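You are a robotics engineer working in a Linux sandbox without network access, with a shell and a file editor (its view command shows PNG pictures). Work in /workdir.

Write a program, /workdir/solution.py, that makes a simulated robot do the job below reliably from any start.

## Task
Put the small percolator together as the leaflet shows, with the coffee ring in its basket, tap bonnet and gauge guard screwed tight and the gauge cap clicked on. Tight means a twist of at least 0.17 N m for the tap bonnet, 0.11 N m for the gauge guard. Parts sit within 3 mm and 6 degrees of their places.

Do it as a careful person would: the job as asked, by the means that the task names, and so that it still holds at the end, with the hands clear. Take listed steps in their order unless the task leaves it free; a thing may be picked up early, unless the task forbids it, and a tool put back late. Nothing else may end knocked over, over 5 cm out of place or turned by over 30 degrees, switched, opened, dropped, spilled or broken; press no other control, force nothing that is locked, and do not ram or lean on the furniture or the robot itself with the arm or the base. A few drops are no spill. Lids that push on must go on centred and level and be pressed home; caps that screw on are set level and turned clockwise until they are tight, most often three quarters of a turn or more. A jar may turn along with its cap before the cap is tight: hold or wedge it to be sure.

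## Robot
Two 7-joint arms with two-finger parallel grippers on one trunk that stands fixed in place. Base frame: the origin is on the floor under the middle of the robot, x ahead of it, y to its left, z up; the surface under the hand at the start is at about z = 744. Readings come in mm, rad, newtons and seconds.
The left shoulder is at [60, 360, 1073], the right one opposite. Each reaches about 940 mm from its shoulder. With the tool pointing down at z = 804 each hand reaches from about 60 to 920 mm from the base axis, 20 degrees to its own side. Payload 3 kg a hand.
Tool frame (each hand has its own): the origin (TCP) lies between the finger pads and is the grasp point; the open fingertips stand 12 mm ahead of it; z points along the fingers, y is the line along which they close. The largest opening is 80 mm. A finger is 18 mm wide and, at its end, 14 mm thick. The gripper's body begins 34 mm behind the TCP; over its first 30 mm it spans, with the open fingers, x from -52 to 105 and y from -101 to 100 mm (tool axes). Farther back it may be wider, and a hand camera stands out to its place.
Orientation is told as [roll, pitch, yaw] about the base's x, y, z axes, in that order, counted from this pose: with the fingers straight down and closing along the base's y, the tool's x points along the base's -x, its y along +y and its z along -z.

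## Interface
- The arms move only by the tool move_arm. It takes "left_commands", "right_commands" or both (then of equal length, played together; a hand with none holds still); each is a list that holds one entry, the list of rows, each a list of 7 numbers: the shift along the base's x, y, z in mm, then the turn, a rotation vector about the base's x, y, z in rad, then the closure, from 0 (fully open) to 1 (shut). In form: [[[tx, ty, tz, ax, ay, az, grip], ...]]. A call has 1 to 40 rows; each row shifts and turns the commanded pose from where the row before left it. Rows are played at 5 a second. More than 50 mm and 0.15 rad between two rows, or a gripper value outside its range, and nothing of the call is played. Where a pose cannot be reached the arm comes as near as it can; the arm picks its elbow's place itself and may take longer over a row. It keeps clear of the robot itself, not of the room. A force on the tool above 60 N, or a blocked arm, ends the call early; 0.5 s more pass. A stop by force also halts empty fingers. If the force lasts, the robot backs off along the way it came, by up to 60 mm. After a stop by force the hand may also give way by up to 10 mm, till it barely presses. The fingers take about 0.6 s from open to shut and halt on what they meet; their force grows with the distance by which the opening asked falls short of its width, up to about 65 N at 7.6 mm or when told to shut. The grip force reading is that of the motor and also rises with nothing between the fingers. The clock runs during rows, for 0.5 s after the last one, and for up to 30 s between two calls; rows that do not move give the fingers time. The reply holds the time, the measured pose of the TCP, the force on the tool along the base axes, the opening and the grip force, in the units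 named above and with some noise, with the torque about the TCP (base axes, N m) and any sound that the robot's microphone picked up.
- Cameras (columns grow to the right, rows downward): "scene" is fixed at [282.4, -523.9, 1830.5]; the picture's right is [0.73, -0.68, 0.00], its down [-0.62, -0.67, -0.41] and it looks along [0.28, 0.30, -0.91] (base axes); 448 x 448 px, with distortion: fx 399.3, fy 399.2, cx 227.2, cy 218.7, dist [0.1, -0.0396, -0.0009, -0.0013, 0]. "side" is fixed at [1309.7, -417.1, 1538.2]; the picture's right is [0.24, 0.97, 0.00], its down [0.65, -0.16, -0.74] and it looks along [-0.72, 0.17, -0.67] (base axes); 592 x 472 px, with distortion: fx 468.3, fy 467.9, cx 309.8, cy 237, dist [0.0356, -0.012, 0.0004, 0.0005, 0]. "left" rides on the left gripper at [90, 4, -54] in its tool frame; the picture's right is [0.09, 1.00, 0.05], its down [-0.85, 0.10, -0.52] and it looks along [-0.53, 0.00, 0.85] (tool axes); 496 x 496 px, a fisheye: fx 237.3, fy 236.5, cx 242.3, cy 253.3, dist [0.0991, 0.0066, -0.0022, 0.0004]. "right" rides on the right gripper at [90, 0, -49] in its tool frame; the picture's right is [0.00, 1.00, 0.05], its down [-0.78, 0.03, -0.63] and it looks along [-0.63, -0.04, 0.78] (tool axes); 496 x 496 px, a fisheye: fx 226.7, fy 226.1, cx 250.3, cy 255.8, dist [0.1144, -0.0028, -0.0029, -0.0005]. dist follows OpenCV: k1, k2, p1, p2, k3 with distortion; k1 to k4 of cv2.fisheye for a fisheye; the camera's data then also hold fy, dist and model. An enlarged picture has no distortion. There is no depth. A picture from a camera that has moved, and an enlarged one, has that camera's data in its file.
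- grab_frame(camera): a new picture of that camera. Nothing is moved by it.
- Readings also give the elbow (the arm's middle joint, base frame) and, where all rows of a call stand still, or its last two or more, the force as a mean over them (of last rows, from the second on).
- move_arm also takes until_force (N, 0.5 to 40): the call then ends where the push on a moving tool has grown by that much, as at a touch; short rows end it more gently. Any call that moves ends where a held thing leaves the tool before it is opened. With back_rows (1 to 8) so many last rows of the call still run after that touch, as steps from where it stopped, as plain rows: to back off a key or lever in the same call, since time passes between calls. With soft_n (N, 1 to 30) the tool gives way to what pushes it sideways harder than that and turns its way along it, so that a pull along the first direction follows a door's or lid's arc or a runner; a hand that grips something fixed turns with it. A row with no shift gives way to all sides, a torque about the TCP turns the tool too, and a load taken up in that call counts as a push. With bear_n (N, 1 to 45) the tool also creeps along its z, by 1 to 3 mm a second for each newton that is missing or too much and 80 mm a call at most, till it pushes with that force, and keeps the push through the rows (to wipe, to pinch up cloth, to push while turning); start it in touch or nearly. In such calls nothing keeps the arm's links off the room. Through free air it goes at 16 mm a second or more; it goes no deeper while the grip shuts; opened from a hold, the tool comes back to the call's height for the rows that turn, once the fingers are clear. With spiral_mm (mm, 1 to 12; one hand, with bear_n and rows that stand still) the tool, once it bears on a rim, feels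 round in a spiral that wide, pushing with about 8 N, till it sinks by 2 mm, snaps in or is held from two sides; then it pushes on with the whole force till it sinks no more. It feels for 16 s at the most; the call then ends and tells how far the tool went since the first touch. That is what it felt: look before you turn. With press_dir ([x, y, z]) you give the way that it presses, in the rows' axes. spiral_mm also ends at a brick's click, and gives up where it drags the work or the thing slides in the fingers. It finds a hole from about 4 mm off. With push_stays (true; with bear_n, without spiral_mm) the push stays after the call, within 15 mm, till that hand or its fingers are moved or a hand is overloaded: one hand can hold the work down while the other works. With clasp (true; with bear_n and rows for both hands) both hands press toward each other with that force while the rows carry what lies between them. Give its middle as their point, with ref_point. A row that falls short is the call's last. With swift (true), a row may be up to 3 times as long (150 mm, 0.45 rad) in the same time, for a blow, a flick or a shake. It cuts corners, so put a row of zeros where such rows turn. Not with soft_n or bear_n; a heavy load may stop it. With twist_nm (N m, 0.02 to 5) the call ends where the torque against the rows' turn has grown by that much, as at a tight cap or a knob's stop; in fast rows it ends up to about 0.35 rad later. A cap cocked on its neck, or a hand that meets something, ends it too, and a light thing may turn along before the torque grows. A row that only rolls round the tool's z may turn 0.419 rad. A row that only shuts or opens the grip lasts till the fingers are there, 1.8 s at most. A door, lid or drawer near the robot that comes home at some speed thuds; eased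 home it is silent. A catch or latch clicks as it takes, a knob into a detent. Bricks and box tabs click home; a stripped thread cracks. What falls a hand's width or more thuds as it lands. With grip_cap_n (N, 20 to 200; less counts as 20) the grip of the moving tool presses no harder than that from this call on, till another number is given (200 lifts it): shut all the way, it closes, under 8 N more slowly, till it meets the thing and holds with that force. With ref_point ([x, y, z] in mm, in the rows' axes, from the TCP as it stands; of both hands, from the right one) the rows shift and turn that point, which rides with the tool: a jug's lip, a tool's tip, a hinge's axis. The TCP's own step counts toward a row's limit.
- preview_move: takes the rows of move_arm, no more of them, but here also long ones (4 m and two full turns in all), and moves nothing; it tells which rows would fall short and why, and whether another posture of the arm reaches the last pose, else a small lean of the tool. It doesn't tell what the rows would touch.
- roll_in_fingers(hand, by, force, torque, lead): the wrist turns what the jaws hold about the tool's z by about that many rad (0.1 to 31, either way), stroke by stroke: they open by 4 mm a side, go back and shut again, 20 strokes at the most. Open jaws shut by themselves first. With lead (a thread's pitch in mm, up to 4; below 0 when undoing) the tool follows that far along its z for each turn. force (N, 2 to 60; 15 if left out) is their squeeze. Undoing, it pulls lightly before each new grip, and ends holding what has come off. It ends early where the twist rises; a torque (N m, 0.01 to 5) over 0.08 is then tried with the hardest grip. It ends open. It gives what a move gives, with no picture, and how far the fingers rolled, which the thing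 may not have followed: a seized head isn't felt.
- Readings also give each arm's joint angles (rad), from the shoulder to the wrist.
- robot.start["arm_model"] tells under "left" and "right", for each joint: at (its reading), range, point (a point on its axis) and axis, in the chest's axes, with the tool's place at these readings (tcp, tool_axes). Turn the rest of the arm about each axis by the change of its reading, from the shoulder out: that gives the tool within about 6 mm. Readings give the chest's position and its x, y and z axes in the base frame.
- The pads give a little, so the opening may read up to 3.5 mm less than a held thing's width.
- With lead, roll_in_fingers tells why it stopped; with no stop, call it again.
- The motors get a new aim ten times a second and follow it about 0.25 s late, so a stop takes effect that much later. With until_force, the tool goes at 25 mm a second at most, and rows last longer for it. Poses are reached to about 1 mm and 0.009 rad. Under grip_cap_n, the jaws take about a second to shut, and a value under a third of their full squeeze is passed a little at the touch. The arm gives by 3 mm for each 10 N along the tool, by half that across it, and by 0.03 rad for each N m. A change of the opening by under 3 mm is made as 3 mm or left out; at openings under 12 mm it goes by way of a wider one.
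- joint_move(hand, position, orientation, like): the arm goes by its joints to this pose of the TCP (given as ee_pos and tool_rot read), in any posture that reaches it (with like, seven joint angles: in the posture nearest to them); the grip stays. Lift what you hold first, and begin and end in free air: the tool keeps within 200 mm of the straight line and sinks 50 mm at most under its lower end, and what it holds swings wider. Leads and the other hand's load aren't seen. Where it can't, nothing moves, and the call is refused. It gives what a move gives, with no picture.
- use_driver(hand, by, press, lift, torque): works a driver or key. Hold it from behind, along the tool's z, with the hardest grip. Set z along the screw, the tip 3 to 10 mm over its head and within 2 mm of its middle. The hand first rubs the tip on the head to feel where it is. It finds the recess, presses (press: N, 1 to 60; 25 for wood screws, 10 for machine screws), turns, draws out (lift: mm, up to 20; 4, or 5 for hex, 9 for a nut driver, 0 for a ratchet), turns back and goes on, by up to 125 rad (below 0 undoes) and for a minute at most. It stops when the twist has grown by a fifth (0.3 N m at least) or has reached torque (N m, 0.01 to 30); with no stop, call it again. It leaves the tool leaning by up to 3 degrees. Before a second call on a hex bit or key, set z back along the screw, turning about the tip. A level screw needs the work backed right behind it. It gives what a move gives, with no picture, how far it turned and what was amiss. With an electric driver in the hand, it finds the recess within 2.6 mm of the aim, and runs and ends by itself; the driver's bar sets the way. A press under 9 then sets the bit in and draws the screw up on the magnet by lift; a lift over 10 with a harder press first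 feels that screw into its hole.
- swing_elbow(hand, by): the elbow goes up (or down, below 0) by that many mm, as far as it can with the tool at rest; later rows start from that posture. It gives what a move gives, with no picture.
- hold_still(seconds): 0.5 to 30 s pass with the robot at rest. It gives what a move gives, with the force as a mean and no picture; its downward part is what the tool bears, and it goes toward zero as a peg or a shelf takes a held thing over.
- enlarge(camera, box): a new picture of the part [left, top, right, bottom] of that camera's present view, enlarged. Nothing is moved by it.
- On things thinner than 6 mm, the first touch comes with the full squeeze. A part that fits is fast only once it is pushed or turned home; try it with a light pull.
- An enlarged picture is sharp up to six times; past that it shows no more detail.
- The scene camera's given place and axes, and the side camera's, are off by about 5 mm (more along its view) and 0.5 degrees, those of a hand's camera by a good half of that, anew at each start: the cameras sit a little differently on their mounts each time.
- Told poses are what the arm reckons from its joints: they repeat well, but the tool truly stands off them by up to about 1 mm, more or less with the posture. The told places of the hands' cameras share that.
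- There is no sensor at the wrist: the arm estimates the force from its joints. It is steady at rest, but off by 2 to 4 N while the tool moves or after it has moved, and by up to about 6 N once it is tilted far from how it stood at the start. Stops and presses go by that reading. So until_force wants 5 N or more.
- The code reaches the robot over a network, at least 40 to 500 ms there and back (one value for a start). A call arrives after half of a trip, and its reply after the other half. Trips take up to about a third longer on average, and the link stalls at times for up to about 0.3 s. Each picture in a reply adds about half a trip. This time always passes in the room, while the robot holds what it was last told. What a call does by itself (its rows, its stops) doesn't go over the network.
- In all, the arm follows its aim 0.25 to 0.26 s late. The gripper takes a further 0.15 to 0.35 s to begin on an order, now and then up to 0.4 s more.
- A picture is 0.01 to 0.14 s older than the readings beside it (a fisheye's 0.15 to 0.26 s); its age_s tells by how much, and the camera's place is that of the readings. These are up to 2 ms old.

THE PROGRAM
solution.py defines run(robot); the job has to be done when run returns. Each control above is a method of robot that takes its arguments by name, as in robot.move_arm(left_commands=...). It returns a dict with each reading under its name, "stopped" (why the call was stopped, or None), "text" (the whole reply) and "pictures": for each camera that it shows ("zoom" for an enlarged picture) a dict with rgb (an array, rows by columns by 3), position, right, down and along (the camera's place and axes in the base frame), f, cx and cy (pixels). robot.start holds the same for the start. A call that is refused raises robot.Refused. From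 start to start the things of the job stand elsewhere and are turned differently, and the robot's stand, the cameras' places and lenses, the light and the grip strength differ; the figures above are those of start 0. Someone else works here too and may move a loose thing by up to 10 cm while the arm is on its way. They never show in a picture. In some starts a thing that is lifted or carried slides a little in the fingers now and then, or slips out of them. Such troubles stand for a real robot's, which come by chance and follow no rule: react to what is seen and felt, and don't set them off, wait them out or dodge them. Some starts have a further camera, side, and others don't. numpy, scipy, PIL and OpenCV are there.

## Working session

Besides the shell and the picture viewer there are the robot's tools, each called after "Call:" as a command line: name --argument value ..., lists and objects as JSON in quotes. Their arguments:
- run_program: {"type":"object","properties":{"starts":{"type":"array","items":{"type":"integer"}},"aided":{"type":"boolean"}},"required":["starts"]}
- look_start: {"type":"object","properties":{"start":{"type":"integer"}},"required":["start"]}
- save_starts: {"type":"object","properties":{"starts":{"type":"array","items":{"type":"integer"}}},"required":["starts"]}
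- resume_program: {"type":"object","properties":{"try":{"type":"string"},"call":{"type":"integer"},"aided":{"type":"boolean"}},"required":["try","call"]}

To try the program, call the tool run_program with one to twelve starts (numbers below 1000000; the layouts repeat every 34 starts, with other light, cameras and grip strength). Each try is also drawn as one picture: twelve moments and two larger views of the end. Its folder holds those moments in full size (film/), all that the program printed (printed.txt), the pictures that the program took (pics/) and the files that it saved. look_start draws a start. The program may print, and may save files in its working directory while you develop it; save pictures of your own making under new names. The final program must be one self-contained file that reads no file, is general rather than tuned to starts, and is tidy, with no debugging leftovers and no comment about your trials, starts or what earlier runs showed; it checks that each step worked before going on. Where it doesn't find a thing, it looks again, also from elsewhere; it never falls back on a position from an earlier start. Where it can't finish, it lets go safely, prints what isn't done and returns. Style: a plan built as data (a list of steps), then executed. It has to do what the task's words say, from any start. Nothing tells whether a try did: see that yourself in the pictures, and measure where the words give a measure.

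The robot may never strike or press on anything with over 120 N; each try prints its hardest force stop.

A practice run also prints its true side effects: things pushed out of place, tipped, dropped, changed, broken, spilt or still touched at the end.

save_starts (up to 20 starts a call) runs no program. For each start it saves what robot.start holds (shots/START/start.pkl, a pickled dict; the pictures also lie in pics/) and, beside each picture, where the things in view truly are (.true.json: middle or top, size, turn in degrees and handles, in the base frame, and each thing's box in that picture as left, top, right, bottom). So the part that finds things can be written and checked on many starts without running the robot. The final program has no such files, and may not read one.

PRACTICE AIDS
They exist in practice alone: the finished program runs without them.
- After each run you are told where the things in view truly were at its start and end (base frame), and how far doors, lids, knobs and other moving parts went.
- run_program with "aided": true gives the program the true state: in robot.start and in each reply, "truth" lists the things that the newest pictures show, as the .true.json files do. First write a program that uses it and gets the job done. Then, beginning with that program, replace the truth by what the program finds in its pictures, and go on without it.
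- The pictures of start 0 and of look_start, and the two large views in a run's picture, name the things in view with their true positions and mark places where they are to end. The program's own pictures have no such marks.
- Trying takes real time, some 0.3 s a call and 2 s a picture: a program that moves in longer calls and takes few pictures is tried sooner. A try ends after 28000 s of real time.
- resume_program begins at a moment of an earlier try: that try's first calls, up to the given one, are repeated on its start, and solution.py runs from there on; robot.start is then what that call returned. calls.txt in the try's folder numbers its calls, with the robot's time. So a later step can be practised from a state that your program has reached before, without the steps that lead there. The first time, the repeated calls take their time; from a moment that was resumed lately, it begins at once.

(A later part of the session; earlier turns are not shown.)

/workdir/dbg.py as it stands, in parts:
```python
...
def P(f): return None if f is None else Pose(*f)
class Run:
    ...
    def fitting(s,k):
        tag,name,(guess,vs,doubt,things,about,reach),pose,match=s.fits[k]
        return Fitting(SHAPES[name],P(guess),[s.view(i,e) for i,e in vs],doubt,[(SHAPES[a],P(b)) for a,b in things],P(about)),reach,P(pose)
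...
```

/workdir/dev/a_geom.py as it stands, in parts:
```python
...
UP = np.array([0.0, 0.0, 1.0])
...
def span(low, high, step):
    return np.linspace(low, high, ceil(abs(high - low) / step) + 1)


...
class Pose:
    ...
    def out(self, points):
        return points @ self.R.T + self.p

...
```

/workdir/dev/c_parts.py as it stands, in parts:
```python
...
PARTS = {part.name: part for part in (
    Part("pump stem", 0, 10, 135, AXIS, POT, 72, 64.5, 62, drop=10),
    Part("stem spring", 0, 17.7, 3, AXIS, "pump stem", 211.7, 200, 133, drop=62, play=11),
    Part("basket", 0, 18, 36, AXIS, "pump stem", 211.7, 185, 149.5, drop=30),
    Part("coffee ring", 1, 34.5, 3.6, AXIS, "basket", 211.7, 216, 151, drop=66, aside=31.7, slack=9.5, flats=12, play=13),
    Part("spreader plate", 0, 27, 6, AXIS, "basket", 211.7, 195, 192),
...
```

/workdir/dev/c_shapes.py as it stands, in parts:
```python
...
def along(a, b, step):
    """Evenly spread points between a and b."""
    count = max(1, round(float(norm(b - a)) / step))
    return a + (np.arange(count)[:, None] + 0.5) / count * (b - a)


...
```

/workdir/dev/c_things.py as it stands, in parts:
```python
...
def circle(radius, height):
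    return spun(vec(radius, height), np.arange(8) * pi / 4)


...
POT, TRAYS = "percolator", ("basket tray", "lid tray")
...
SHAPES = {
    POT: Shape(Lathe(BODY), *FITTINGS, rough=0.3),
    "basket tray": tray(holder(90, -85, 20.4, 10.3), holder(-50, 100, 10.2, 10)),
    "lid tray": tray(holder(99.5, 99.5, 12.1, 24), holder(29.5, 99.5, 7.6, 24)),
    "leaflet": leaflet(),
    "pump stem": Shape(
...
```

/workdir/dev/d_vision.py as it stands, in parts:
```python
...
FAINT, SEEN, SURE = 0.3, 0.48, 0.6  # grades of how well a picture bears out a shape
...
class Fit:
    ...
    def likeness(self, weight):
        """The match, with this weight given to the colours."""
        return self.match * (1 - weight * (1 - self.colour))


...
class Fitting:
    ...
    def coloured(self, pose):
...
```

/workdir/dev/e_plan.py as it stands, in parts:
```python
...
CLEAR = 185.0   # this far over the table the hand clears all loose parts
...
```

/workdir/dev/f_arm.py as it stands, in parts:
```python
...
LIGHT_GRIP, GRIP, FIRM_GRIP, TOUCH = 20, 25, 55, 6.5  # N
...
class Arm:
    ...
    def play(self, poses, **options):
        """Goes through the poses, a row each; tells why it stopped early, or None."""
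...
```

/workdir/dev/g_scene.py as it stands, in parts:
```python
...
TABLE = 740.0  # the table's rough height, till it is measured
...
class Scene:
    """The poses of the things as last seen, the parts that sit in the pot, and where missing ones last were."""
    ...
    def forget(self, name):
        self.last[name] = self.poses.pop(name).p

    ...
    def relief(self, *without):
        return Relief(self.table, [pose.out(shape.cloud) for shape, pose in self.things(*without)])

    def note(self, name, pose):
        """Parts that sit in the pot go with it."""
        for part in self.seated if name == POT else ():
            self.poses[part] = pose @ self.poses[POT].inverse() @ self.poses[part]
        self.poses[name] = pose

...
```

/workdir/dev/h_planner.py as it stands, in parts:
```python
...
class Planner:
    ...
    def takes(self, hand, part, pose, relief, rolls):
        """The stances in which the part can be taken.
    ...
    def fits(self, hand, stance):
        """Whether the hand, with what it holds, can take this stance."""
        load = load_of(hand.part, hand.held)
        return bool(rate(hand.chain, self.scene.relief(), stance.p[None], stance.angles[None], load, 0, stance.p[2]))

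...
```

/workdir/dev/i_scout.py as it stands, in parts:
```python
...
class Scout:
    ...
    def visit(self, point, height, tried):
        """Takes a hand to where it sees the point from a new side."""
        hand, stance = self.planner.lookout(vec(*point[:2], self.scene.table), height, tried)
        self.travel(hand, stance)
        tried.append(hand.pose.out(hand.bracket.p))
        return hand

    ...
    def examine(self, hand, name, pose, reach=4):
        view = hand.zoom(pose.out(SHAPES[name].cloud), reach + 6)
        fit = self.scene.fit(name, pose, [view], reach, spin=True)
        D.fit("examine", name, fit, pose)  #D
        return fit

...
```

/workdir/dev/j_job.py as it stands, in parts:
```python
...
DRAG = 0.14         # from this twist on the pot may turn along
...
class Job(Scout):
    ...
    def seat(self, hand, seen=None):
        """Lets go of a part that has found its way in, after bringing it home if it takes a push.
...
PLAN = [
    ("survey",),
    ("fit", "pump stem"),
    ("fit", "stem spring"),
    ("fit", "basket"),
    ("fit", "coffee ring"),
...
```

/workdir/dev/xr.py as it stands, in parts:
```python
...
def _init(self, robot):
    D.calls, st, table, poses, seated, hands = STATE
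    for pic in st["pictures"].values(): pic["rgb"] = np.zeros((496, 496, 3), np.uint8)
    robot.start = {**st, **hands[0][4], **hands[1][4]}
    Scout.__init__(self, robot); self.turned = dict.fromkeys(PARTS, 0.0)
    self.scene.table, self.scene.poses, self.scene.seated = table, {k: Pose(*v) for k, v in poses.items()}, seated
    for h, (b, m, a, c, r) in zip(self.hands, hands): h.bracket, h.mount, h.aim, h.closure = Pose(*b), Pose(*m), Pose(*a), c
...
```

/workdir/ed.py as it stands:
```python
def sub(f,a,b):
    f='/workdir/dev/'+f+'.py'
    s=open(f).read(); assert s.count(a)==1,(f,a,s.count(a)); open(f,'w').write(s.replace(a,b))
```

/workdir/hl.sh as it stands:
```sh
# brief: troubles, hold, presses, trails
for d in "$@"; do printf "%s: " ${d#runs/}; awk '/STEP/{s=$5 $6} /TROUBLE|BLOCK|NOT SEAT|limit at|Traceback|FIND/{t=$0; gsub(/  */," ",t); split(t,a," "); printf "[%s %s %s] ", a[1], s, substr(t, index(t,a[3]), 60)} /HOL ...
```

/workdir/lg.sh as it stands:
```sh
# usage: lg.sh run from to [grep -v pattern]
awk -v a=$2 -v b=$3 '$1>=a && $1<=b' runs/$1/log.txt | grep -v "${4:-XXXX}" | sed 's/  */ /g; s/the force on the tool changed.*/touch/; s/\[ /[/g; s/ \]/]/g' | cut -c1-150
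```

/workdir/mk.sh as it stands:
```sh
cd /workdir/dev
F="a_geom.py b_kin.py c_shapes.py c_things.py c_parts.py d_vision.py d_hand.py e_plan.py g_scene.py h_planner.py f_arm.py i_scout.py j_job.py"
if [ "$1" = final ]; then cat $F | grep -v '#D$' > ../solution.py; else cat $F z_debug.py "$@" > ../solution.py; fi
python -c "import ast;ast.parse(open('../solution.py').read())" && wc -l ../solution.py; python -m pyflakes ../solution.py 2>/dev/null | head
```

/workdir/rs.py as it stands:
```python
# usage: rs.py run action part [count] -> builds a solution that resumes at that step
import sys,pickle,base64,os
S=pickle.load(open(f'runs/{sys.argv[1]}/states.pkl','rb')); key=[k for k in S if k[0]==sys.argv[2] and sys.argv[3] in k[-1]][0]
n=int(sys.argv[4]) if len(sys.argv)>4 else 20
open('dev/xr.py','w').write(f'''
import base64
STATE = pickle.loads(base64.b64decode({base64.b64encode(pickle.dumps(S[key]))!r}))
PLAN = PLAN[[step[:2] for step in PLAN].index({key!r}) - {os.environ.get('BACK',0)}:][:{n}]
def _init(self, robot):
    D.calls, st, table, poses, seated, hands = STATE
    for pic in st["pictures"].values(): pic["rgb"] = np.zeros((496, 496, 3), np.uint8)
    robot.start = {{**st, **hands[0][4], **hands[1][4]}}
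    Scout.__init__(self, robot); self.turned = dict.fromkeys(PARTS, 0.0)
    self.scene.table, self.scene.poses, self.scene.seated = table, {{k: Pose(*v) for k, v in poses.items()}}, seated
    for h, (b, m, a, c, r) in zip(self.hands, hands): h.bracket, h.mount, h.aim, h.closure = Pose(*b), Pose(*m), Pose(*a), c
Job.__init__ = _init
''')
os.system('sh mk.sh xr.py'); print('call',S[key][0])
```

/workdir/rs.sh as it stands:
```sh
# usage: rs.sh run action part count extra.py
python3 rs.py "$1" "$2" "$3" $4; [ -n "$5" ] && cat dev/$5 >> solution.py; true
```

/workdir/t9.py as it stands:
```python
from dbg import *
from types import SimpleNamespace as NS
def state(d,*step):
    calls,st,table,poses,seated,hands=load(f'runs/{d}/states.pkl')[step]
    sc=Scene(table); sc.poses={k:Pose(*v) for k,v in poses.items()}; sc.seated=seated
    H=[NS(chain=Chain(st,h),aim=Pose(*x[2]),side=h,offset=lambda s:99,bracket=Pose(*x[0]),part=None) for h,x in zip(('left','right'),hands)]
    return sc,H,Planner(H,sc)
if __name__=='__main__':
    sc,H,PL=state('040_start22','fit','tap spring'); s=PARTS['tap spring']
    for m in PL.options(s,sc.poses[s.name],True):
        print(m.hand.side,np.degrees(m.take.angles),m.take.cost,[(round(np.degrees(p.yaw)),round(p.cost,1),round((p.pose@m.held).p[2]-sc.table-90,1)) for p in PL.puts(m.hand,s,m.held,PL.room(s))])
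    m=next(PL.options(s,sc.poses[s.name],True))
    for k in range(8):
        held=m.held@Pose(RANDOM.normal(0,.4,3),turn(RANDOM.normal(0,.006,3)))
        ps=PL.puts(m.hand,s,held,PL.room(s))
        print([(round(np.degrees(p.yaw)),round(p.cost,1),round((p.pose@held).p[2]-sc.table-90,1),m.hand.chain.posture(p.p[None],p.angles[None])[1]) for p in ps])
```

Call:
resume_program --try "048_start104" --call 330 --aided true

```text
start 104: the program ran to its end; ended at 771 s after 112 calls; force stops 0; side effects: pc lid is still touched; picture: runs/049_start104/film.png
truly, at the start (base frame, mm): pump stem middle [726.0, 351.0, 814.0], turned -11.0 degrees; stem spring middle [667.0, 313.0, 747.0], turned 69.0 degrees; coffee basket middle [634.0, 459.0, 764.0], turned 100.0 degrees; coffee filter ring middle [657.0, -127.0, 748.0], turned -145.0 degrees; spreader plate middle [577.0, 293.0, 747.0], turned -1.0 degrees; percolator lid middle [779.0, -212.0, 763.0], turned -64.0 degrees; tap seat cup middle [484.0, 444.0, 758.0], turned 75.0 degrees; tap spring middle [657.0, 360.0, 746.0], turned 168.0 degrees; sight tube middle [761.0, -104.0, 803.0], turned 63.0 degrees; tap bonnet middle [478.0, 372.0, 767.0], turned 90.0 degrees; gauge guard middle [830.0, -77.0, 802.0], turned 168.0 degrees; gauge cap middle [622.0, -253.0, 751.0], turned -85.0 degrees; basket tray middle [605.0, 375.0, 741.0], turned -58.0 degrees; small percolator middle [736.0, 107.0, 848.0], turned -81.0 degrees; lid tray middle [738.0, -185.0, 747.0], turned -85.0 degrees
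truly, at the end (base frame, mm): pump stem middle [758.0, 110.0, 872.0], turned -11.0 degrees; stem spring middle [758.0, 111.0, 876.0], turned 74.0 degrees; coffee basket middle [758.0, 110.0, 909.0], turned 100.0 degrees; coffee filter ring middle [758.0, 110.0, 896.0], turned -136.0 degrees; spreader plate middle [758.0, 110.0, 935.0], turned -1.0 degrees; percolator lid middle [758.0, 109.0, 976.0], turned -64.0 degrees; tap seat cup middle [629.0, 89.0, 829.0], turned 90.0 degrees; tap spring middle [629.0, 89.0, 833.0], turned -177.0 degrees; sight tube middle [761.0, -104.0, 803.0], turned 63.0 degrees; tap bonnet middle [629.0, 90.0, 852.0], turned 135.0 degrees; gauge guard middle [830.0, -77.0, 802.0], turned 168.0 degrees; gauge cap middle [622.0, -253.0, 751.0], turned -85.0 degrees; small percolator middle [730.0, 106.0, 848.0], turned -81.0 degrees; basket tray middle [605.0, 375.0, 741.0], turned -58.0 degrees; lid tray middle [738.0, -185.0, 747.0], turned -85.0 degrees; percolator leaflet middle [963.0, 445.0, 868.0], turned -89.0 degrees
286, in run
    try: _run(robot)
         ~~~~^^^^^^^
  File "solution.py", line 2207, in run
    getattr(job, action)(*details)
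    ~~~~~~~~~~~~~~~~~~~~^^^^^^^^^^
  File "solution.py", line 2161, in screw
    if self.inspect(self.tighten(part, twist), part, part.home):
                    ~~~~~~~~~~~~^^^^^^^^^^^^^
  File "solution.py", line 2137, in tighten
    self.pot_held(hand, [arc(0), arc(sweep)]) if hold else nullcontext() as held):
    ^^^^^^^^^^^^^^^^^^^^^^^^^^^^^^^^^^^^^^^^^^^^^^^^^^^^^^^^^^^^^^^^^^^^
    next(self.gen)
    ~~~~^^^^^^^^^^
  File "solution.py", line 1930, in pot_held
    D.log("  held", D.last[other.side + "_ft_force"], D.last[other.side + "_ee_pos"] - hold.p)  #D
                    ~~~~~~^^^^^^^^^^^^^^^^^^^^^^^^^^
KeyError: 'right_ft_force'
```

```bash
cd /workdir && sed -i '/D.log("  held", D.last/d' dev/j_job.py && sh lg.sh 049_start104 330 450 "refine\|suspect\|examine\|tray\|centre\|pot perc" | cut -c1-120
```

```text
 330 0 STEP screw bonnet 0.17
 343 565 REPOSED left [[-0.85 -0.5 -0. 2.36 0. 1.28 -0.]] [0.31 -0.41 -0.43]
 344 566 travel left [632.5 91.21 923.53] [50. 0. 28.]
 351 577 TRUE [0.89 -1.14 94.] tilt 0 yaw 135.0 pot [764.15 112.46 735.] -81.0
 353 582 TRUE [0.89 -1.14 94.] tilt 0 yaw 135.0 pot [764.15 112.46 735.] -81.0
 355 589 stroke 85 grip 20 F [-0.6 -0.4 0.3] T 0.39 twist -0.02
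 356 589 TRUE [-0.1 -0.98 94.] tilt 0 yaw 50.0 pot [763.15 112.46 735.] -81.0
 358 593 TRUE [-0.1 -0.98 94.] tilt 0 yaw 50.0 pot [763.15 112.46 735.] -81.0
 361 601 stroke 85 grip 20 F [0.2 -0.4 0.3] T 0.47 twist -0.01
 364 610 stroke 85 grip 20 F [-2. -0.4 -0.2] T 0.31 twist 0.17
 367 618 stroke 7 grip 20 F [0.7 0. 0.3] T -0.03 twist -0.03
 368 618 TRUE [1.05 -0.15 93.] tilt 0 yaw -128.0 pot [763.15 112.46 735.] -81.0
 370 620 TRUE [1.05 -0.15 93.] tilt 0 yaw -128.0 pot [763.15 112.46 735.] -81.0
 373 628 stroke 85 grip 20 F [-2.4 -0.3 0.4] T 0.15 twist -0.17
 376 637 stroke 85 grip 20 F [-2. 0.2 0.2] T 0.17 twist -0.07
 379 646 stroke 85 grip 20 F [-1.9 -0.8 0.] T 0.17 twist -0.05
 380 646 TRUE [-0.1 -0.98 92.] tilt 0 yaw -24.0 pot [761.15 111.46 735.] -81.0
 383 650 TRUE [-0.1 -0.98 92.] tilt 0 yaw -24.0 pot [761.15 111.46 735.] -81.0
 386 658 stroke 85 grip 20 F [-2.2 -2.3 -0.4] T 0.12 twist -0.08
 387 658 TRUE [0.06 0. 91.] tilt 0 yaw -110.0 pot [761.15 111.46 735.] -81.0
 389 662 TRUE [0.06 0. 91.] tilt 0 yaw -110.0 pot [761.15 111.46 735.] -81.0
 392 671 stroke 85 grip 20 F [-0.1 -1. 0.2] T 0.37 twist 0.08
 395 680 stroke 85 grip 20 F [-3.5 0. 0.2] T 0.11 twist 0.03
 396 680 TRUE [0.06 0. 91.] tilt 0 yaw 79.0 pot [760.15 110.46 735.] -81.0
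 398 684 TRUE [0.06 0. 91.] tilt 0 yaw 79.0 pot [760.15 110.46 735.] -81.0
 401 692 stroke 85 grip 20 F [-2.6 0.3 -0.1] T 0.35 twist 0.11
 404 702 stroke 85 grip 20 F [-3.6 0.1 -0.4] T 0.14 twist -0.1
 405 702 TRUE [0.06 0. 90.] tilt 0 yaw -91.0 pot [759.15 110.46 735.] -81.0
 407 706 TRUE [0.06 0. 90.] tilt 0 yaw -91.0 pot [759.15 110.46 735.] -81.0
 410 714 stroke 85 grip 20 F [-2.8 0.3 0.6] T 0.26 twist -0.04
 411 714 TRUE [0.22 0.99 90.] tilt 0 yaw -176.0 pot [758.15 110.46 735.] -81.0
 413 718 TRUE [0.22 0.99 90.] tilt 0 yaw -176.0 pot [758.15 110.46 735.] -81.0
 416 724 stroke 23 grip 20 F [0.1 -0.1 -0.1] T 0.15 twist -0.04
 418 726 TRUE [0.22 0.99 90.] tilt 0 yaw 161.0 pot [758.15 110.46 735.] -81.0
 420 729 travel left [626.68 88.45 918.65] [5. 0. 28.]
 422 731 TRUE [0.22 0.99 90.] tilt 0 yaw 161.0 pot [758.15 110.46 735.] -81.0
 425 736 TRUE [0.22 0.99 90.] tilt 0 yaw 161.0 pot [758.15 110.46 735.] -81.0
 426 736 HOLD right [90. 0. 35.] 42.61
 430 749 > move_arm stopped in row 11 (right hand): touch
 431 752 holds [0.6 0.41 -6.95] [-4.6 -0.6 35.6]
 433 758 stroke 15 grip 28 F [2.1 2.3 1.1] T 0.55 twist 0.14
 434 758 TRUE [0.22 0.99 89.] tilt 0 yaw 146.0 pot [758.15 110.46 735.] -81.0
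 437 764 stroke 7 grip 34 F [1.6 -1.5 -0.3] T 0.27 twist 0.08
 438 764 TRUE [0.22 0.99 89.] tilt 0 yaw 139.0 pot [758.15 110.46 735.] -81.0
 441 771 stroke 15 grip 34 F [-1.8 1. -1.3] T 1.51 twist 1.23
 442 771 TRUE [0.06 0. 89.] tilt 0 yaw 135.0 pot [758.15 110.46 735.] -81.0
 442 771 Traceback (most recent call last): File "solution.py", line 2286, in run try: _run(robot) ~~~~^^^^^^^ File "sol
 442 771 END
```

```bash
cd /workdir && python3 - <<'EOF'
from ed import sub
sub('j_job','scene, grip, felt, hold = self.scene, 28, [0.0], twist > DRAG','scene, squeeze, felt, hold = self.scene, 620, [0.0], twist > DRAG')
sub('j_job','[*map(arc, span(0, angle, 0.05))], grip)[0])','[*map(arc, span(0, angle, 0.05))], squeeze / part.width)[0])')
sub('j_job','grip = min(grip + 6 * (0.1 < felt[-1] < twist + 0.13), 50)','squeeze = min(squeeze + 110 * (0.1 < felt[-1] < twist + 0.13 or len(felt) > 5), 1150)')
sub('f_arm','self.play([self.aim, *then], grip_cap_n=force)','self.play([self.aim, *then], grip_cap_n=max(force, LIGHT_GRIP))')
EOF
sed -n 1,200p dev/c_shapes.py | grep -n "class Shape" ; sed -n '/^class Shape/,$p' dev/c_shapes.py; cat tsk.py | head -30
```

```text
147:class Shape:
class Shape:
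    """A thing made of pieces.

    spots: pairs of a colour and points that show it;
    lying: the (lean, roll) in degrees at which it can rest besides upright;
    yaws: the headings at which it is sought upright; spins: how many turns about z a fit tries;
    rough: how far its true edges may lie off these."""

    def __init__(self, *pieces, spots=(), lying=(), yaws=(0.0,), spins=1, rough=0.25):
        self.pieces, self.spots, self.lying = pieces, spots, lying
        self.yaws, self.spins, self.rough, self.scale = yaws, spins, rough, vec(1, 1, 1)
        self.cloud = np.concatenate([piece.at.out(piece.cloud()) for piece in pieces])
        self.middle = (self.cloud.min(0) + self.cloud.max(0)) / 2
        self.size = norm(self.cloud - self.middle).max()
        self.radius, self.height = norm(self.cloud[:, :2]).max(), self.cloud[:, 2].max()

    def squeezed(self, share):
        """The shape pressed together along its y."""
        shape = copy(self)
        shape.scale = vec(1, share, 1)
        return shape

    def hides(self, eye, points):
        eye, points = eye / self.scale, points / self.scale
        sights, hidden = points - eye, np.zeros(len(points), bool)
        nearest = (sights @ (self.middle - eye) / norm(sights) ** 2).clip(0, 1)
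        near = norm(eye + nearest[:, None] * sights - self.middle) < self.size
        for piece in self.pieces if near.any() else ():
            hidden[near] |= piece.cuts(piece.at.into(eye), sights[near] @ piece.at.R)
        return hidden

    def edges(self, eye):
        found = [(piece.at, *piece.edges(piece.at.into(eye / self.scale))) for piece in self.pieces]
        points = np.concatenate([at.out(points) for at, points, _ in found]) * self.scale
        tangents = np.concatenate([tangents @ at.R.T for at, _, tangents in found]) * self.scale
        shown = ~self.hides(eye, points)
        return points[shown], tangents[shown]


from dbg import *
for n in map(int,sys.argv[1:]):
    S=load(f'shots/{n}/start.pkl'); W=world(n)
    V=[View(p,ORIGIN,[(hand_shape(80),toolpose(S,k))] if k in('left','right') else []) for k,p in S['pictures'].items()]
    sc=Scene(TABLE); M=[]
    type(D).fit=lambda s,t,nm,f,*a: M.append('%.2f'%f.likeness(1))
    ok=sc.sketch(V)
    print(n,ok,*M,*['%s %s'%(k[:6],(p.p-W[k].p)[:2].round()) for k,p in sc.poses.items() if k in W],flush=True)
```

```bash
cd /workdir && grep -n "def along" -A4 dev/*.py | head -8; cat > t39.py <<'EOF'
from dbg import *
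SHAPES['pump stem'].spots=[("grey", along(20*UP,140*UP,15))]
SHAPES['gauge guard'].spots=[("black", np.r_[circle(8, 113),circle(8,10)])]
for name in ('pump stem','gauge guard','sight tube'):
  o=[]
  for d in sorted(glob.glob('runs/04[28]*')):
    r=Run(d)
    for k,f in enumerate(r.fits):
        if f[0]=='examine' and f[1]==name and f[4]>.38:
            F,reach,p=r.fitting(k); o.append('%.2f/%.2f'%(f[4],F.coloured(p)))
  print(name,*o)
EOF
export OMP_NUM_THREADS=1 OPENBLAS_NUM_THREADS=1; python3 t39.py
```

```text
dev/c_shapes.py:8:def along(a, b, step):
dev/c_shapes.py-9-    """Evenly spread points between a and b."""
dev/c_shapes.py-10-    count = max(1, round(float(norm(b - a)) / step))
dev/c_shapes.py-11-    return a + (np.arange(count)[:, None] + 0.5) / count * (b - a)
dev/c_shapes.py-12-
pump stem 0.66/1.00 0.72/1.00 0.67/1.00 0.66/1.00 0.81/1.00 0.55/1.00 0.57/1.00 0.63/1.00 0.57/1.00 0.66/1.00 0.59/1.00 0.68/1.00 0.57/1.00 0.75/1.00 0.64/1.00 0.76/1.00 0.53/1.00 0.65/1.00 0.70/1.00 0.77/1.00 0.70/1.00 0.67/1.00 0.43/1.00 0.40/1.00 0.43/1.00 0.40/1.00 0.63/1.00 0.65/1.00 0.78/1.00 0.69/1.00
gauge guard 0.73/1.00 0.72/1.00 0.77/1.00 0.53/1.00 0.53/1.00 0.58/1.00 0.69/1.00 0.58/1.00 0.53/1.00 0.54/1.00 0.50/0.91 0.43/0.74 0.42/0.47 0.85/1.00 0.68/1.00 0.68/1.00 0.66/1.00 0.64/1.00 0.86/1.00 0.58/1.00 0.59/1.00 0.49/1.00 0.40/1.00 0.39/1.00 0.79/1.00 0.68/1.00 0.70/1.00 0.69/1.00 0.56/1.00 0.58/1.00 0.58/1.00 0.58/1.00 0.59/1.00 0.55/0.00 0.54/0.00 0.62/1.00 0.76/1.00 0.77/1.00 0.73/1.00 0.62/1.00 0.61/1.00 0.83/1.00
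sight tube 0.74/1.00 0.82/1.00 0.78/1.00 0.84/1.00 0.46/1.00 0.46/1.00 0.44/1.00 0.44/1.00 0.42/1.00 0.47/1.00 0.46/1.00 0.46/1.00 0.41/1.00 0.41/1.00 0.41/1.00 0.55/1.00 0.55/1.00 0.68/1.00 0.62/1.00 0.83/1.00 0.71/1.00 0.78/1.00 0.62/1.00 0.77/1.00 0.49/1.00 0.49/1.00 0.49/1.00 0.42/1.00 0.49/1.00 0.83/1.00 0.84/1.00 0.89/1.00 0.68/1.00 0.77/1.00 0.58/1.00 0.58/1.00 0.52/0.00 0.49/1.00 0.49/1.00 0.71/1.00 0.59/1.00 0.59/1.00 0.46/1.00 0.45/1.00 0.40/1.00 0.83/1.00 0.75/1.00 0.76/1.00 0.81/1.00
```

```bash
cd /workdir && python3 - <<'EOF'
from ed import sub
sub('c_things','''               (3.6, 149.7), (0, 149.7)]), lying=[(95, 0)]),''','''               (3.6, 149.7), (0, 149.7)]), spots=[("grey", along(20 * UP, 140 * UP, 15))], lying=[(96, 0)]),''')
sub('i_scout','''        """Seeks a part in these (view, middle, radius), and notes it if an enlarged view bears it out."""
        scene, best, pose = self.scene, SEEN, None
''','''        """Seeks a part in these (view, middle, radius); notes it if an enlarged view bears it out, or else as a hunch."""
        scene, best, pose = self.scene, self.hunches.get(name, [LIKELY])[0], None
''')
sub('i_scout','''                        if fit.likeness(0.35) - handicap > best and fit.sight > 0.4:
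                            best, pose = fit.likeness(0.35) - handicap, fit.pose
        if pose:
            scene.note(name, pose)
''','''                        score = fit.likeness(0.35) - handicap
                        if score > best and fit.sight > (0.4 if score > SEEN else 0.65):
                            best, pose = score, fit.pose
        if best > SEEN:
            scene.note(name, pose)
            self.hunches.pop(name, None)
        elif pose:
            self.hunches[name] = best, pose
''')
sub('i_scout','''            if name in scene.poses:
                return True
        return False
''','''            if name in scene.poses:
                return True
        if name in self.hunches:
            _, pose = self.hunches.pop(name)
            fit = self.examine(self.visit(pose.out(SHAPES[name].middle), CLEAR, []), name, pose)
            if fit.likeness(0.35) > LIKELY:
                scene.note(name, fit.pose)
        return name in scene.poses
''')
sub('i_scout','''        """Seeks a part from one place after another, first around the given point."""''','''        """Seeks a part from one place after another, first around the given point; at last it follows its best hunch."""''')
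sub('i_scout','self.robot, self.scene = robot, Scene(TABLE)','self.robot, self.scene, self.hunches = robot, Scene(TABLE), {}')
sub('d_vision','FAINT, SEEN, SURE = 0.3, 0.48, 0.6 ','FAINT, LIKELY, SEEN, SURE = 0.3, 0.35, 0.48, 0.6 ')
EOF
sh rs.sh 048_start111 fit "pump stem" 1
```

```text
2308 ../solution.py
call 37
```

```bash
cd /workdir && cat > dev/x5.py <<'EOF'

def _init2(self, robot):
    _init(self, robot)
    for h in self.hands:
        h.reply = type(robot).start; h.aim = h.pose; h.closure = 1 - h.gap / 80
    h = min(self.hands, key=lambda h: h.gap)
    self.scene.forget(PLAN[0][1]); self.scene.last[PLAN[0][1]] = h.pose.p
Job.__init__ = _init2
EOF
sh rs.sh 048_start111 fit "pump stem" 2 x5.py
```

```text
2308 ../solution.py
call 37
```

Call:
resume_program --try "048_start111" --call 64 --aided true

```text
start 111: the program ran to its end; ended at 220 s after 179 calls; force stops 0; side effects: none; picture: runs/050_start111/film.png
truly, at the start (base frame, mm): pump stem middle [731.0, -142.0, 813.0], turned -84.0 degrees; stem spring middle [673.0, -162.0, 746.0], turned -134.0 degrees; coffee basket middle [698.0, -6.0, 762.0], turned 90.0 degrees; coffee filter ring middle [507.0, -521.0, 747.0], turned -29.0 degrees; spreader plate middle [590.0, -106.0, 746.0], turned 1.0 degrees; percolator lid middle [563.0, -682.0, 761.0], turned 36.0 degrees; tap seat cup middle [714.0, -93.0, 757.0], turned 5.0 degrees; tap spring middle [745.0, -106.0, 745.0], turned 47.0 degrees; sight tube middle [605.0, -552.0, 801.0], turned -123.0 degrees; tap bonnet middle [568.0, 66.0, 754.0], turned 86.0 degrees; gauge guard middle [657.0, -565.0, 800.0], turned 162.0 degrees; gauge cap middle [410.0, -647.0, 750.0], turned 82.0 degrees; basket tray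 middle [652.0, -47.0, 740.0], turned -97.0 degrees; small percolator middle [692.0, -357.0, 846.0], turned -73.0 degrees; lid tray middle [546.0, -608.0, 746.0], turned -120.0 degrees
truly, at the end (base frame, mm): pump stem middle [647.0, -208.0, 748.0], turned -49.0 degrees; stem spring middle [672.0, -161.0, 746.0], turned -133.0 degrees; coffee basket middle [698.0, -6.0, 762.0], turned 90.0 degrees; coffee filter ring middle [507.0, -521.0, 747.0], turned -29.0 degrees; spreader plate middle [591.0, -106.0, 746.0], turned 1.0 degrees; percolator lid middle [563.0, -682.0, 761.0], turned 36.0 degrees; tap seat cup middle [714.0, -93.0, 757.0], turned 5.0 degrees; tap spring middle [745.0, -106.0, 745.0], turned 47.0 degrees; sight tube middle [605.0, -552.0, 801.0], turned -123.0 degrees; tap bonnet middle [569.0, 66.0, 754.0], turned 86.0 degrees; gauge guard middle [657.0, -565.0, 800.0], turned 162.0 degrees; gauge cap middle [410.0, -647.0, 750.0], turned 82.0 degrees; lid tray middle [546.0, -608.0, 746.0], turned -120.0 degrees
Stopped: the pump stem was not found. Not done: fit pump stem, fit stem spring
```

```bash
cd /workdir && sh lg.sh 050_start111 0 450 "refine\|suspect\|tray\| m 0\.[012]" | cut -c1-120; cat > t40.py <<'EOF'
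from t9 import *
sc,H,PL=state('048_start111','fit','pump stem'); r=Run('048_start111'); pose=P(r.fits[45][3]); s=PARTS['pump stem']; sc.poses[s.name]=pose
print(pose.p,pose.out(150*UP),sc.poses[POT].p, sc.seat(PARTS['bonnet'],0).p)
rel=sc.relief(s.name)
for h in H:
    for rolls in ([0],[-7,7],[-14,-10,10,14],[-22,-18,18,22],[-30,30],[-40,40]):
        print(h.side,rolls,[(np.degrees(t.angles).round().tolist(),round(t.cost)) for t in PL.takes(h,s,pose,rel,np.radians(rolls))])
EOF
export OMP_NUM_THREADS=1 OPENBLAS_NUM_THREADS=1; python3 t40.py
```

```text
 37 0 STEP fit pump stem
 37 0 FIND pump stem [728.6 -167.3 1084.6] 180.0
 37 0 travel right [809.11 -209.86 969.48] [-30. 0. 0.]
 41 89 examine pump stem m 0.30 s 0.81 d [1.6 3.2 0.2] lean 98.6 err [69.6 191.8 3.3] #1
 42 89 examine pump stem m 0.44 s 0.94 d [2.8 3. -0.5] lean 95.7 err [-1.7 0.8 -1.9] #2
 42 89 travel right [631.69 -107.42 1069.48] [-30. 0. 0.]
 47 94 examine pump stem m 0.40 s 1.00 d [2.6 2.4 -0.7] lean 96.3 err [-1.6 0.6 -1.7] #5
 49 94 examine pump stem m 0.31 s 0.95 d [3. -2.5 -0.2] lean 97.0 err [-59.4 155.3 2.9] #7
 60 94 examine pump stem m 0.40 s 1.00 d [-0.1 0.3 -0.2] lean 96.6 err [-1.5 1.1 -1.1] #11
 61 94 examine pump stem m 0.41 s 1.00 d [0.5 -0.5 -0.1] lean 97.0 err [-1.4 1.1 -1.1] #12
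 62 94 examine pump stem m 0.43 s 1.00 d [0.5 -0.4 -0.1] lean 97.1 err [-1.4 1.1 -1.1] #13
 62 94 travel right [598.39 -238.55 969.48] [30. 0. 0.]
 65 106 examine pump stem m 0.41 s 0.97 d [-0.4 1.2 0.7] lean 94.5 err [-0.1 0.5 -0.4] #14
 67 106 travel right [427.27 -105.05 1069.48] [15. 0. 0.]
 86 110 examine pump stem m 0.45 s 0.96 d [0.6 0.6 0.5] lean 94.2 err [-0.6 0.6 -0.5] #26
 87 110 examine pump stem m 0.42 s 0.49 d [-0.3 0.9 -0.1] lean 104.1 err [257.1 72.7 -0.5] #27
 88 110 examine pump stem m 0.32 s 1.00 d [-0.7 0.4 0.5] lean 94.7 err [-242.7 261.3 -0.5] #28
 88 110 travel right [711.66 -359.15 1069.48] [75. 0. 0.]
 103 124 travel right [564.51 -517.1 1069.48] [75. 0. 0.]
 111 135 examine pump stem m 0.30 s 0.91 d [-1.6 -0.5 0.1] lean 93.9 err [-368.6 -381.7 -0.9] #40
 119 135 examine pump stem m 0.35 s 0.89 d [-0.8 0.2 0.1] lean 92.9 err [-381.4 -378.9 -0.8] #41
 121 135 travel right [666.6 -118.52 919.48] [75. 0. 0.]
 123 148 examine pump stem m 0.43 s 1.00 d [1.5 -0.3 -0.7] lean 95.4 err [0.9 0.3 -1.1] #44
 123 148 TROUBLE neither hand can bring the pump stem to its place
 124 150 FIND pump stem [703.88 -158.49 753.93] 180.0
 124 150 travel right [724.15 -69.72 969.48] [75. 0. 0.]
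 130 152 examine pump stem m 0.44 s 0.84 d [0.5 1.6 -0.2] lean 96.1 err [0.4 -0. -1.4] #48
 132 152 travel right [671.13 -267.6 1069.48] [75. 0. 0.]
 138 157 examine pump stem m 0.39 s 0.55 d [-1.6 3.5 0.4] lean 106.5 err [65.9 158.8 3.1] #54
 150 157 examine pump stem m 0.30 s 1.00 d [-1.6 -0.6 0.1] lean 74.3 err [-68.9 41.8 3.4] #59
 152 157 examine pump stem m 0.33 s 0.70 d [2.3 -1.5 0.3] lean 106.2 err [66.8 166.9 3.5] #61
 152 157 travel right [559.67 -193.62 969.48] [15. 0. 0.]
 155 169 examine pump stem m 0.42 s 0.96 d [0.5 0.6 0.7] lean 94.8 err [-0.6 0.7 -0.4] #62
 157 169 travel right [643.64 -39.14 1069.48] [-30. 0. 0.]
 161 174 examine pump stem m 0.43 s 0.95 d [2.6 2.4 -0.7] lean 96.7 err [-1.2 1. -1.7] #66
 172 174 examine pump stem m 0.32 s 0.85 d [4.9 -2.1 0.1] lean 104.7 err [84. 210.7 3.3] #70
 173 174 examine pump stem m 0.42 s 0.95 d [0.7 -0.5 -0.4] lean 96.4 err [-1.1 1. -1.6] #71
 174 174 examine pump stem m 0.43 s 0.97 d [2.7 3. -0.8] lean 96.6 err [-1.1 0.9 -1.7] #72
 174 174 travel right [492.84 -405.05 1069.48] [15. 0. 0.]
 180 187 examine pump stem m 0.44 s 0.98 d [2.3 3. 0.9] lean 95.0 err [-0.9 0.5 -0.1] #76
 182 187 examine pump stem m 0.31 s 0.63 d [-1.8 -0.9 0.1] lean 88.9 err [12.5 -456.8 3.] #78
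 192 187 examine pump stem m 0.45 s 0.98 d [0.6 1. 0.5] lean 95.0 err [-0.6 0.7 -0.7] #81
 193 187 examine pump stem m 0.43 s 0.97 d [0.7 1. 0.3] lean 95.1 err [-0.1 1.1 -1.1] #82
 194 187 travel right [631.26 -579.04 1069.48] [15. 0. 0.]
 198 199 examine pump stem m 0.37 s 0.75 d [1.6 -0.1 0.1] lean 110.6 err [-51.1 -361.5 3.1] #85
 210 199 travel right [708.27 -140.39 919.48] [45. 0. 0.]
 213 212 examine pump stem m 0.34 s 0.94 d [0.8 -0.3 0.1] lean 94.1 err [0.2 0.5 -0.6] #91
 216 220 END
[ 702.01 -158.25  755.71] [ 589.44 -255.8   738.05] [ 718.11 -348.21  734.48] [ 593.07 -386.26  734.48]
left [0] []
left [-7, 7] []
left [-14, -10, 10, 14] []
left [-22, -18, 18, 22] []
left [-30, 30] []
left [-40, 40] []
right [0] []
right [-7, 7] []
right [-14, -10, 10, 14] []
right [-22, -18, 18, 22] []
right [-30, 30] []
right [-40, 40] []
```

```bash
cd /workdir && sh mk.sh
```

```text
2296 ../solution.py
```

Call:
run_program --starts '[110,114]' --aided true

```text
start 110: the program ran to its end; ended at 1068 s after 637 calls; force stops 0; side effects: none; picture: runs/051_start110/film.png
truly, at the start (base frame, mm): pump stem middle [657.0, 132.0, 820.0], turned -48.0 degrees; stem spring middle [605.0, 123.0, 753.0], turned -83.0 degrees; coffee basket middle [595.0, 250.0, 770.0], turned -128.0 degrees; coffee filter ring middle [537.0, -385.0, 754.0], turned -9.0 degrees; spreader plate middle [494.0, 130.0, 753.0], turned 49.0 degrees; percolator lid middle [679.0, -453.0, 769.0], turned 106.0 degrees; tap seat cup middle [473.0, 274.0, 764.0], turned -101.0 degrees; tap spring middle [469.0, 237.0, 752.0], turned -62.0 degrees; sight tube middle [638.0, -337.0, 809.0], turned -89.0 degrees; tap bonnet middle [416.0, 258.0, 773.0], turned -4.0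 degrees; gauge guard middle [705.0, -306.0, 808.0], turned -142.0 degrees; gauge cap middle [527.0, -523.0, 757.0], turned 26.0 degrees; small percolator middle [606.0, -97.0, 854.0], turned -46.0 degrees; basket tray middle [548.0, 190.0, 747.0], turned -75.0 degrees; percolator leaflet middle [884.0, 142.0, 874.0], turned -98.0 degrees; lid tray middle [621.0, -420.0, 753.0], turned -81.0 degrees
truly, at the end (base frame, mm): pump stem middle [654.0, -116.0, 878.0], turned -23.0 degrees; stem spring middle [654.0, -116.0, 882.0], turned -60.0 degrees; coffee basket middle [654.0, -116.0, 915.0], turned -104.0 degrees; coffee filter ring middle [652.0, -113.0, 902.0], turned 9.0 degrees; spreader plate middle [654.0, -116.0, 941.0], turned 75.0 degrees; percolator lid middle [658.0, -100.0, 987.0], turned 159.0 degrees; tap seat cup middle [607.0, -237.0, 834.0], turned -90.0 degrees; tap spring middle [607.0, -237.0, 838.0], turned -96.0 degrees; sight tube middle [711.0, -219.0, 895.0], turned -88.0 degrees; tap bonnet middle [607.0, -237.0, 858.0], turned -30.0 degrees; gauge guard middle [711.0, -221.0, 886.0], turned -58.0 degrees; gauge cap middle [711.0, -221.0, 952.0], turned 93.0 degrees
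Stopped: no hand can look there. Not done: fit gauge cap

start 114: the program ran to its end; ended at 1034 s after 613 calls; force stops 0; side effects: none; picture: runs/051_start114/film.png
truly, at the start (base frame, mm): pump stem middle [686.0, 118.0, 812.0], turned 107.0 degrees; stem spring middle [634.0, 125.0, 745.0], turned 75.0 degrees; coffee basket middle [648.0, 242.0, 761.0], turned 26.0 degrees; coffee filter ring middle [561.0, -398.0, 746.0], turned -83.0 degrees; spreader plate middle [527.0, 159.0, 745.0], turned 109.0 degrees; percolator lid middle [714.0, -453.0, 760.0], turned 81.0 degrees; tap seat cup middle [465.0, 319.0, 756.0], turned 53.0 degrees; tap spring middle [497.0, 318.0, 744.0], turned 85.0 degrees; sight tube middle [663.0, -346.0, 800.0], turned -49.0 degrees; tap bonnet middle [501.0, 260.0, 753.0], turned 26.0 degrees; gauge guard middle [706.0, -320.0, 799.0], turned -123.0 degrees; gauge cap middle [563.0, -557.0, 749.0], turned -94.0 degrees; basket tray middle [592.0, 198.0, 739.0], turned -87.0 degrees; small percolator middle [704.0, -125.0, 845.0], turned -45.0 degrees; lid tray middle [657.0, -450.0, 745.0], turned -77.0 degrees
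truly, at the end (base frame, mm): pump stem middle [737.0, -111.0, 870.0], turned 97.0 degrees; coffee basket middle [738.0, -111.0, 906.0], turned 17.0 degrees; coffee filter ring middle [738.0, -111.0, 894.0], turned -86.0 degrees; spreader plate middle [739.0, -111.0, 933.0], turned 99.0 degrees; percolator lid middle [736.0, -111.0, 973.0], turned 73.0 degrees; tap seat cup middle [634.0, -190.0, 826.0], turned 43.0 degrees; tap spring middle [634.0, -190.0, 830.0], turned -153.0 degrees; sight tube middle [731.0, -229.0, 886.0], turned -49.0 degrees; tap bonnet middle [633.0, -190.0, 850.0], turned -158.0 degrees; gauge guard middle [731.0, -230.0, 877.0], turned -87.0 degrees; gauge cap middle [731.0, -230.0, 944.0], turned -44.0 degrees
```

```bash
cd /workdir; sh hl.sh runs/051*; grep -n "STEP" runs/051_start110/log.txt | tail -n 10; grep "TRUE\|STEP\|stroke\|HOLD\|holds\|eased\|TROUBLE\|>" runs/051_start110/log.txt | sed 's/  */ /g; s/the force on the tool changed.*/touch/; s/\[ /[/g; s/ \]/]/g' | awk '$1>200' | awk '/TRUE/{k=$NF $(NF-2) $(NF-3); if (k==p) next; p=k} {print}' | grep -v "stroke [78][05] " | cut -c1-130
```

```text
051_start110: l18:0 l27:0 HOLD left 95.9 s18:-1 s27:-1 lean 1.2 HOLD left 120.36 g18:0 g27:0 g36:-4 g45:-5 [580 gaugecap NOT SEATED] [580 gaugecap FIND gauge cap [ 636.41 -202.13 940.92] 180.0] [609 gaugecap TROUBLE neither hand can bring the gauge cap to its place] [609 gaugecap FIND gauge cap [ 943.12 -195.6 756.05] 180.0] [636 gaugecap TROUBLE neither hand can bring the gauge cap to its place] [636 gaugecap FIND gauge cap [1280.32 -163.99 756.57] 180.0] [636 gaugecap TROUBLE no hand can look there] [636 gaugecap FIND gauge cap [1280.32 -163.99 756.57] 180.0] [636 gaugecap TROUBLE no hand can look there] [636 gaugecap FIND gauge cap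 [1280.32 -163.99 756.57] 180.0] [636 gaugecap TROUBLE no hand can look there] [636 gaugecap FIND gauge cap [1280.32 -163.99 756.57] 180.0] [636 gaugecap TROUBLE no hand can look there] [636 gaugecap FIND gauge cap [1280.32 -163.99 756.57] 180.0] [636 gaugecap TROUBLE no hand can look there] [636 gaugecap FIND gauge cap [1280.32 -163.99 756.57] 180.0] [636 gaugecap TROUBLE no hand can look there] [636 gaugecap FIND gauge cap [1280.32 -163.99 756.57] 180.0] [636 gaugecap TROUBLE no hand can look there] 
051_start114: [143 coffeering TROUBLE the right arm was held up on its way (stopped in row] [145 coffeering FIND coffee ring [ 583.7 -418.6 784.1] 180.0] l18:-1 l27:-1 HOLD left 78.72 s18:-1 s27:-1 lean 1.1 HOLD left 58.32 g18:-2 
175: 176  269 STEP fit lid
204: 205  320 STEP fit seat cup
236: 240  394 STEP plumb seat cup
241: 242  398 STEP fit tap spring
269: 267  437 STEP fit bonnet
295: 290  475 STEP screw bonnet 0.17
367: 388  685 STEP fit gauge guard
391: 410  718 STEP screw gauge guard 0.11
484: 526  919 STEP fit sight tube
508: 550  958 STEP fit gauge cap
 205 320 TRUE [1.61 0.95 217.5] tilt 0 yaw 106.0 pot [626.5 -77.2 741.] -46.0
 205 320 STEP fit seat cup
 223 353 > move_arm stopped in row 17 (right hand): touch
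 224 353 HOLD left [-135. 0. 0.] 95.9
 228 368 > move_arm stopped in row 14 (left hand): touch
 229 370 holds [-0.45 -1.26 -12.43] [-6.3 5.6 36.1]
 233 380 eased short -0.63 F [0.5 -1.2 4.5]
 240 394 STEP plumb seat cup
 242 398 STEP fit tap spring
 267 437 STEP fit bonnet
 285 471 > move_arm stopped in row 22 (right hand): touch
 290 475 STEP screw bonnet 0.17
 298 492 TRUE [0.35 -0.33 93.] tilt 0 yaw -116.0 pot [626.5 -78.2 741.] -46.0
 310 521 TRUE [0.33 1.08 92.] tilt 0 yaw 1.0 pot [625.5 -78.2 741.] -46.0
 322 550 TRUE [1.05 0.39 91.] tilt 0 yaw 119.0 pot [625.5 -79.2 741.] -46.0
 334 578 TRUE [0.33 1.08 90.] tilt 0 yaw -123.0 pot [624.5 -80.2 741.] -46.0
 346 607 TRUE [1.05 0.39 89.] tilt 0 yaw -6.0 pot [624.5 -81.2 741.] -46.0
 351 617 stroke 10 grip 20 F [1.2 -0.2 0.2] T -0.07 twist -0.02
 362 630 HOLD left [-135. 0. 0.] 120.36
 365 643 > move_arm stopped in row 14 (left hand): touch
 366 646 holds [1.83 -0.4 -12.06] [-5. 4.6 37.]
 368 651 stroke 15 grip 17.97 F [2. 0.6 2.8] T 0.01 twist 0.04
 372 658 stroke 15 grip 17.97 F [0.1 0. 3.4] T -0.01 twist 0.01
 376 666 stroke 15 grip 17.97 F [1.4 -1.2 3.3] T 0.37 twist 0.3
 380 672 stroke 7 grip 21.16 F [0.7 -3.1 -0.7] T 0.49 twist 0.41
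 388 685 STEP fit gauge guard
 405 714 > move_arm stopped in row 10 (right hand): touch
 410 718 STEP screw gauge guard 0.11
 420 735 TRUE [1.51 -0.65 86.5] tilt 0 yaw -157.0 pot [624.15 -81.85 741.] -45.0
 477 853 TRUE [0.8 0.06 82.5] tilt 0 yaw 22.0 pot [625.15 -81.85 741.] -45.0
 495 882 stroke 15 grip 28.57 F [-5.1 0. -1.2] T 0.15 twist 0.02
 500 889 stroke 15 grip 28.57 F [0.8 -1.4 1.8] T 0.03 twist 0.0
 505 896 stroke 15 grip 28.57 F [-4.4 -2. 0.4] T 0.0 twist 0.07
 510 904 stroke 15 grip 28.57 F [-4.2 -2.4 0.7] T 0.21 twist 0.15
 515 910 stroke 7 grip 33.64 F [-2.1 0.5 2.4] T 0.38 twist 0.4
 516 910 TRUE [2.38 -0.81 82.5] tilt 0 yaw -81.0 pot [624.8 -81.5 741.] -44.0
 520 916 stroke 7 grip 38.71 F [-2.1 0. 0.8] T 0.35 twist 0.35
 521 916 TRUE [0.97 -0.78 82.5] tilt 0 yaw -81.0 pot [624.8 -82.5 741.] -44.0
 526 919 STEP fit sight tube
 550 958 STEP fit gauge cap
 568 990 > move_arm stopped in row 21 (right hand): touch
 573 1001 > move_arm None heard: snap
 574 1004 eased short -4.37 F [1. 0.8 5.6]
 578 1007 TRUE [-5.09 -2.63 215.] tilt 4 yaw 68.0 pot [625.84 -114.56 737.] -47.0
 580 1010 TRUE [0.51 -1.02 201.] tilt 1 yaw 67.0 pot [623.84 -120.56 741.] -47.0
 609 1021 TROUBLE neither hand can bring the gauge cap to its place
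 636 1047 TROUBLE neither hand can bring the gauge cap to its place
 636 1047 TROUBLE no hand can look there
 636 1047 TROUBLE no hand can look there
 636 1047 TROUBLE no hand can look there
 636 1047 TROUBLE no hand can look there
 636 1047 TROUBLE no hand can look there
 636 1047 TROUBLE no hand can look there
 636 1047 TROUBLE no hand can look there
```

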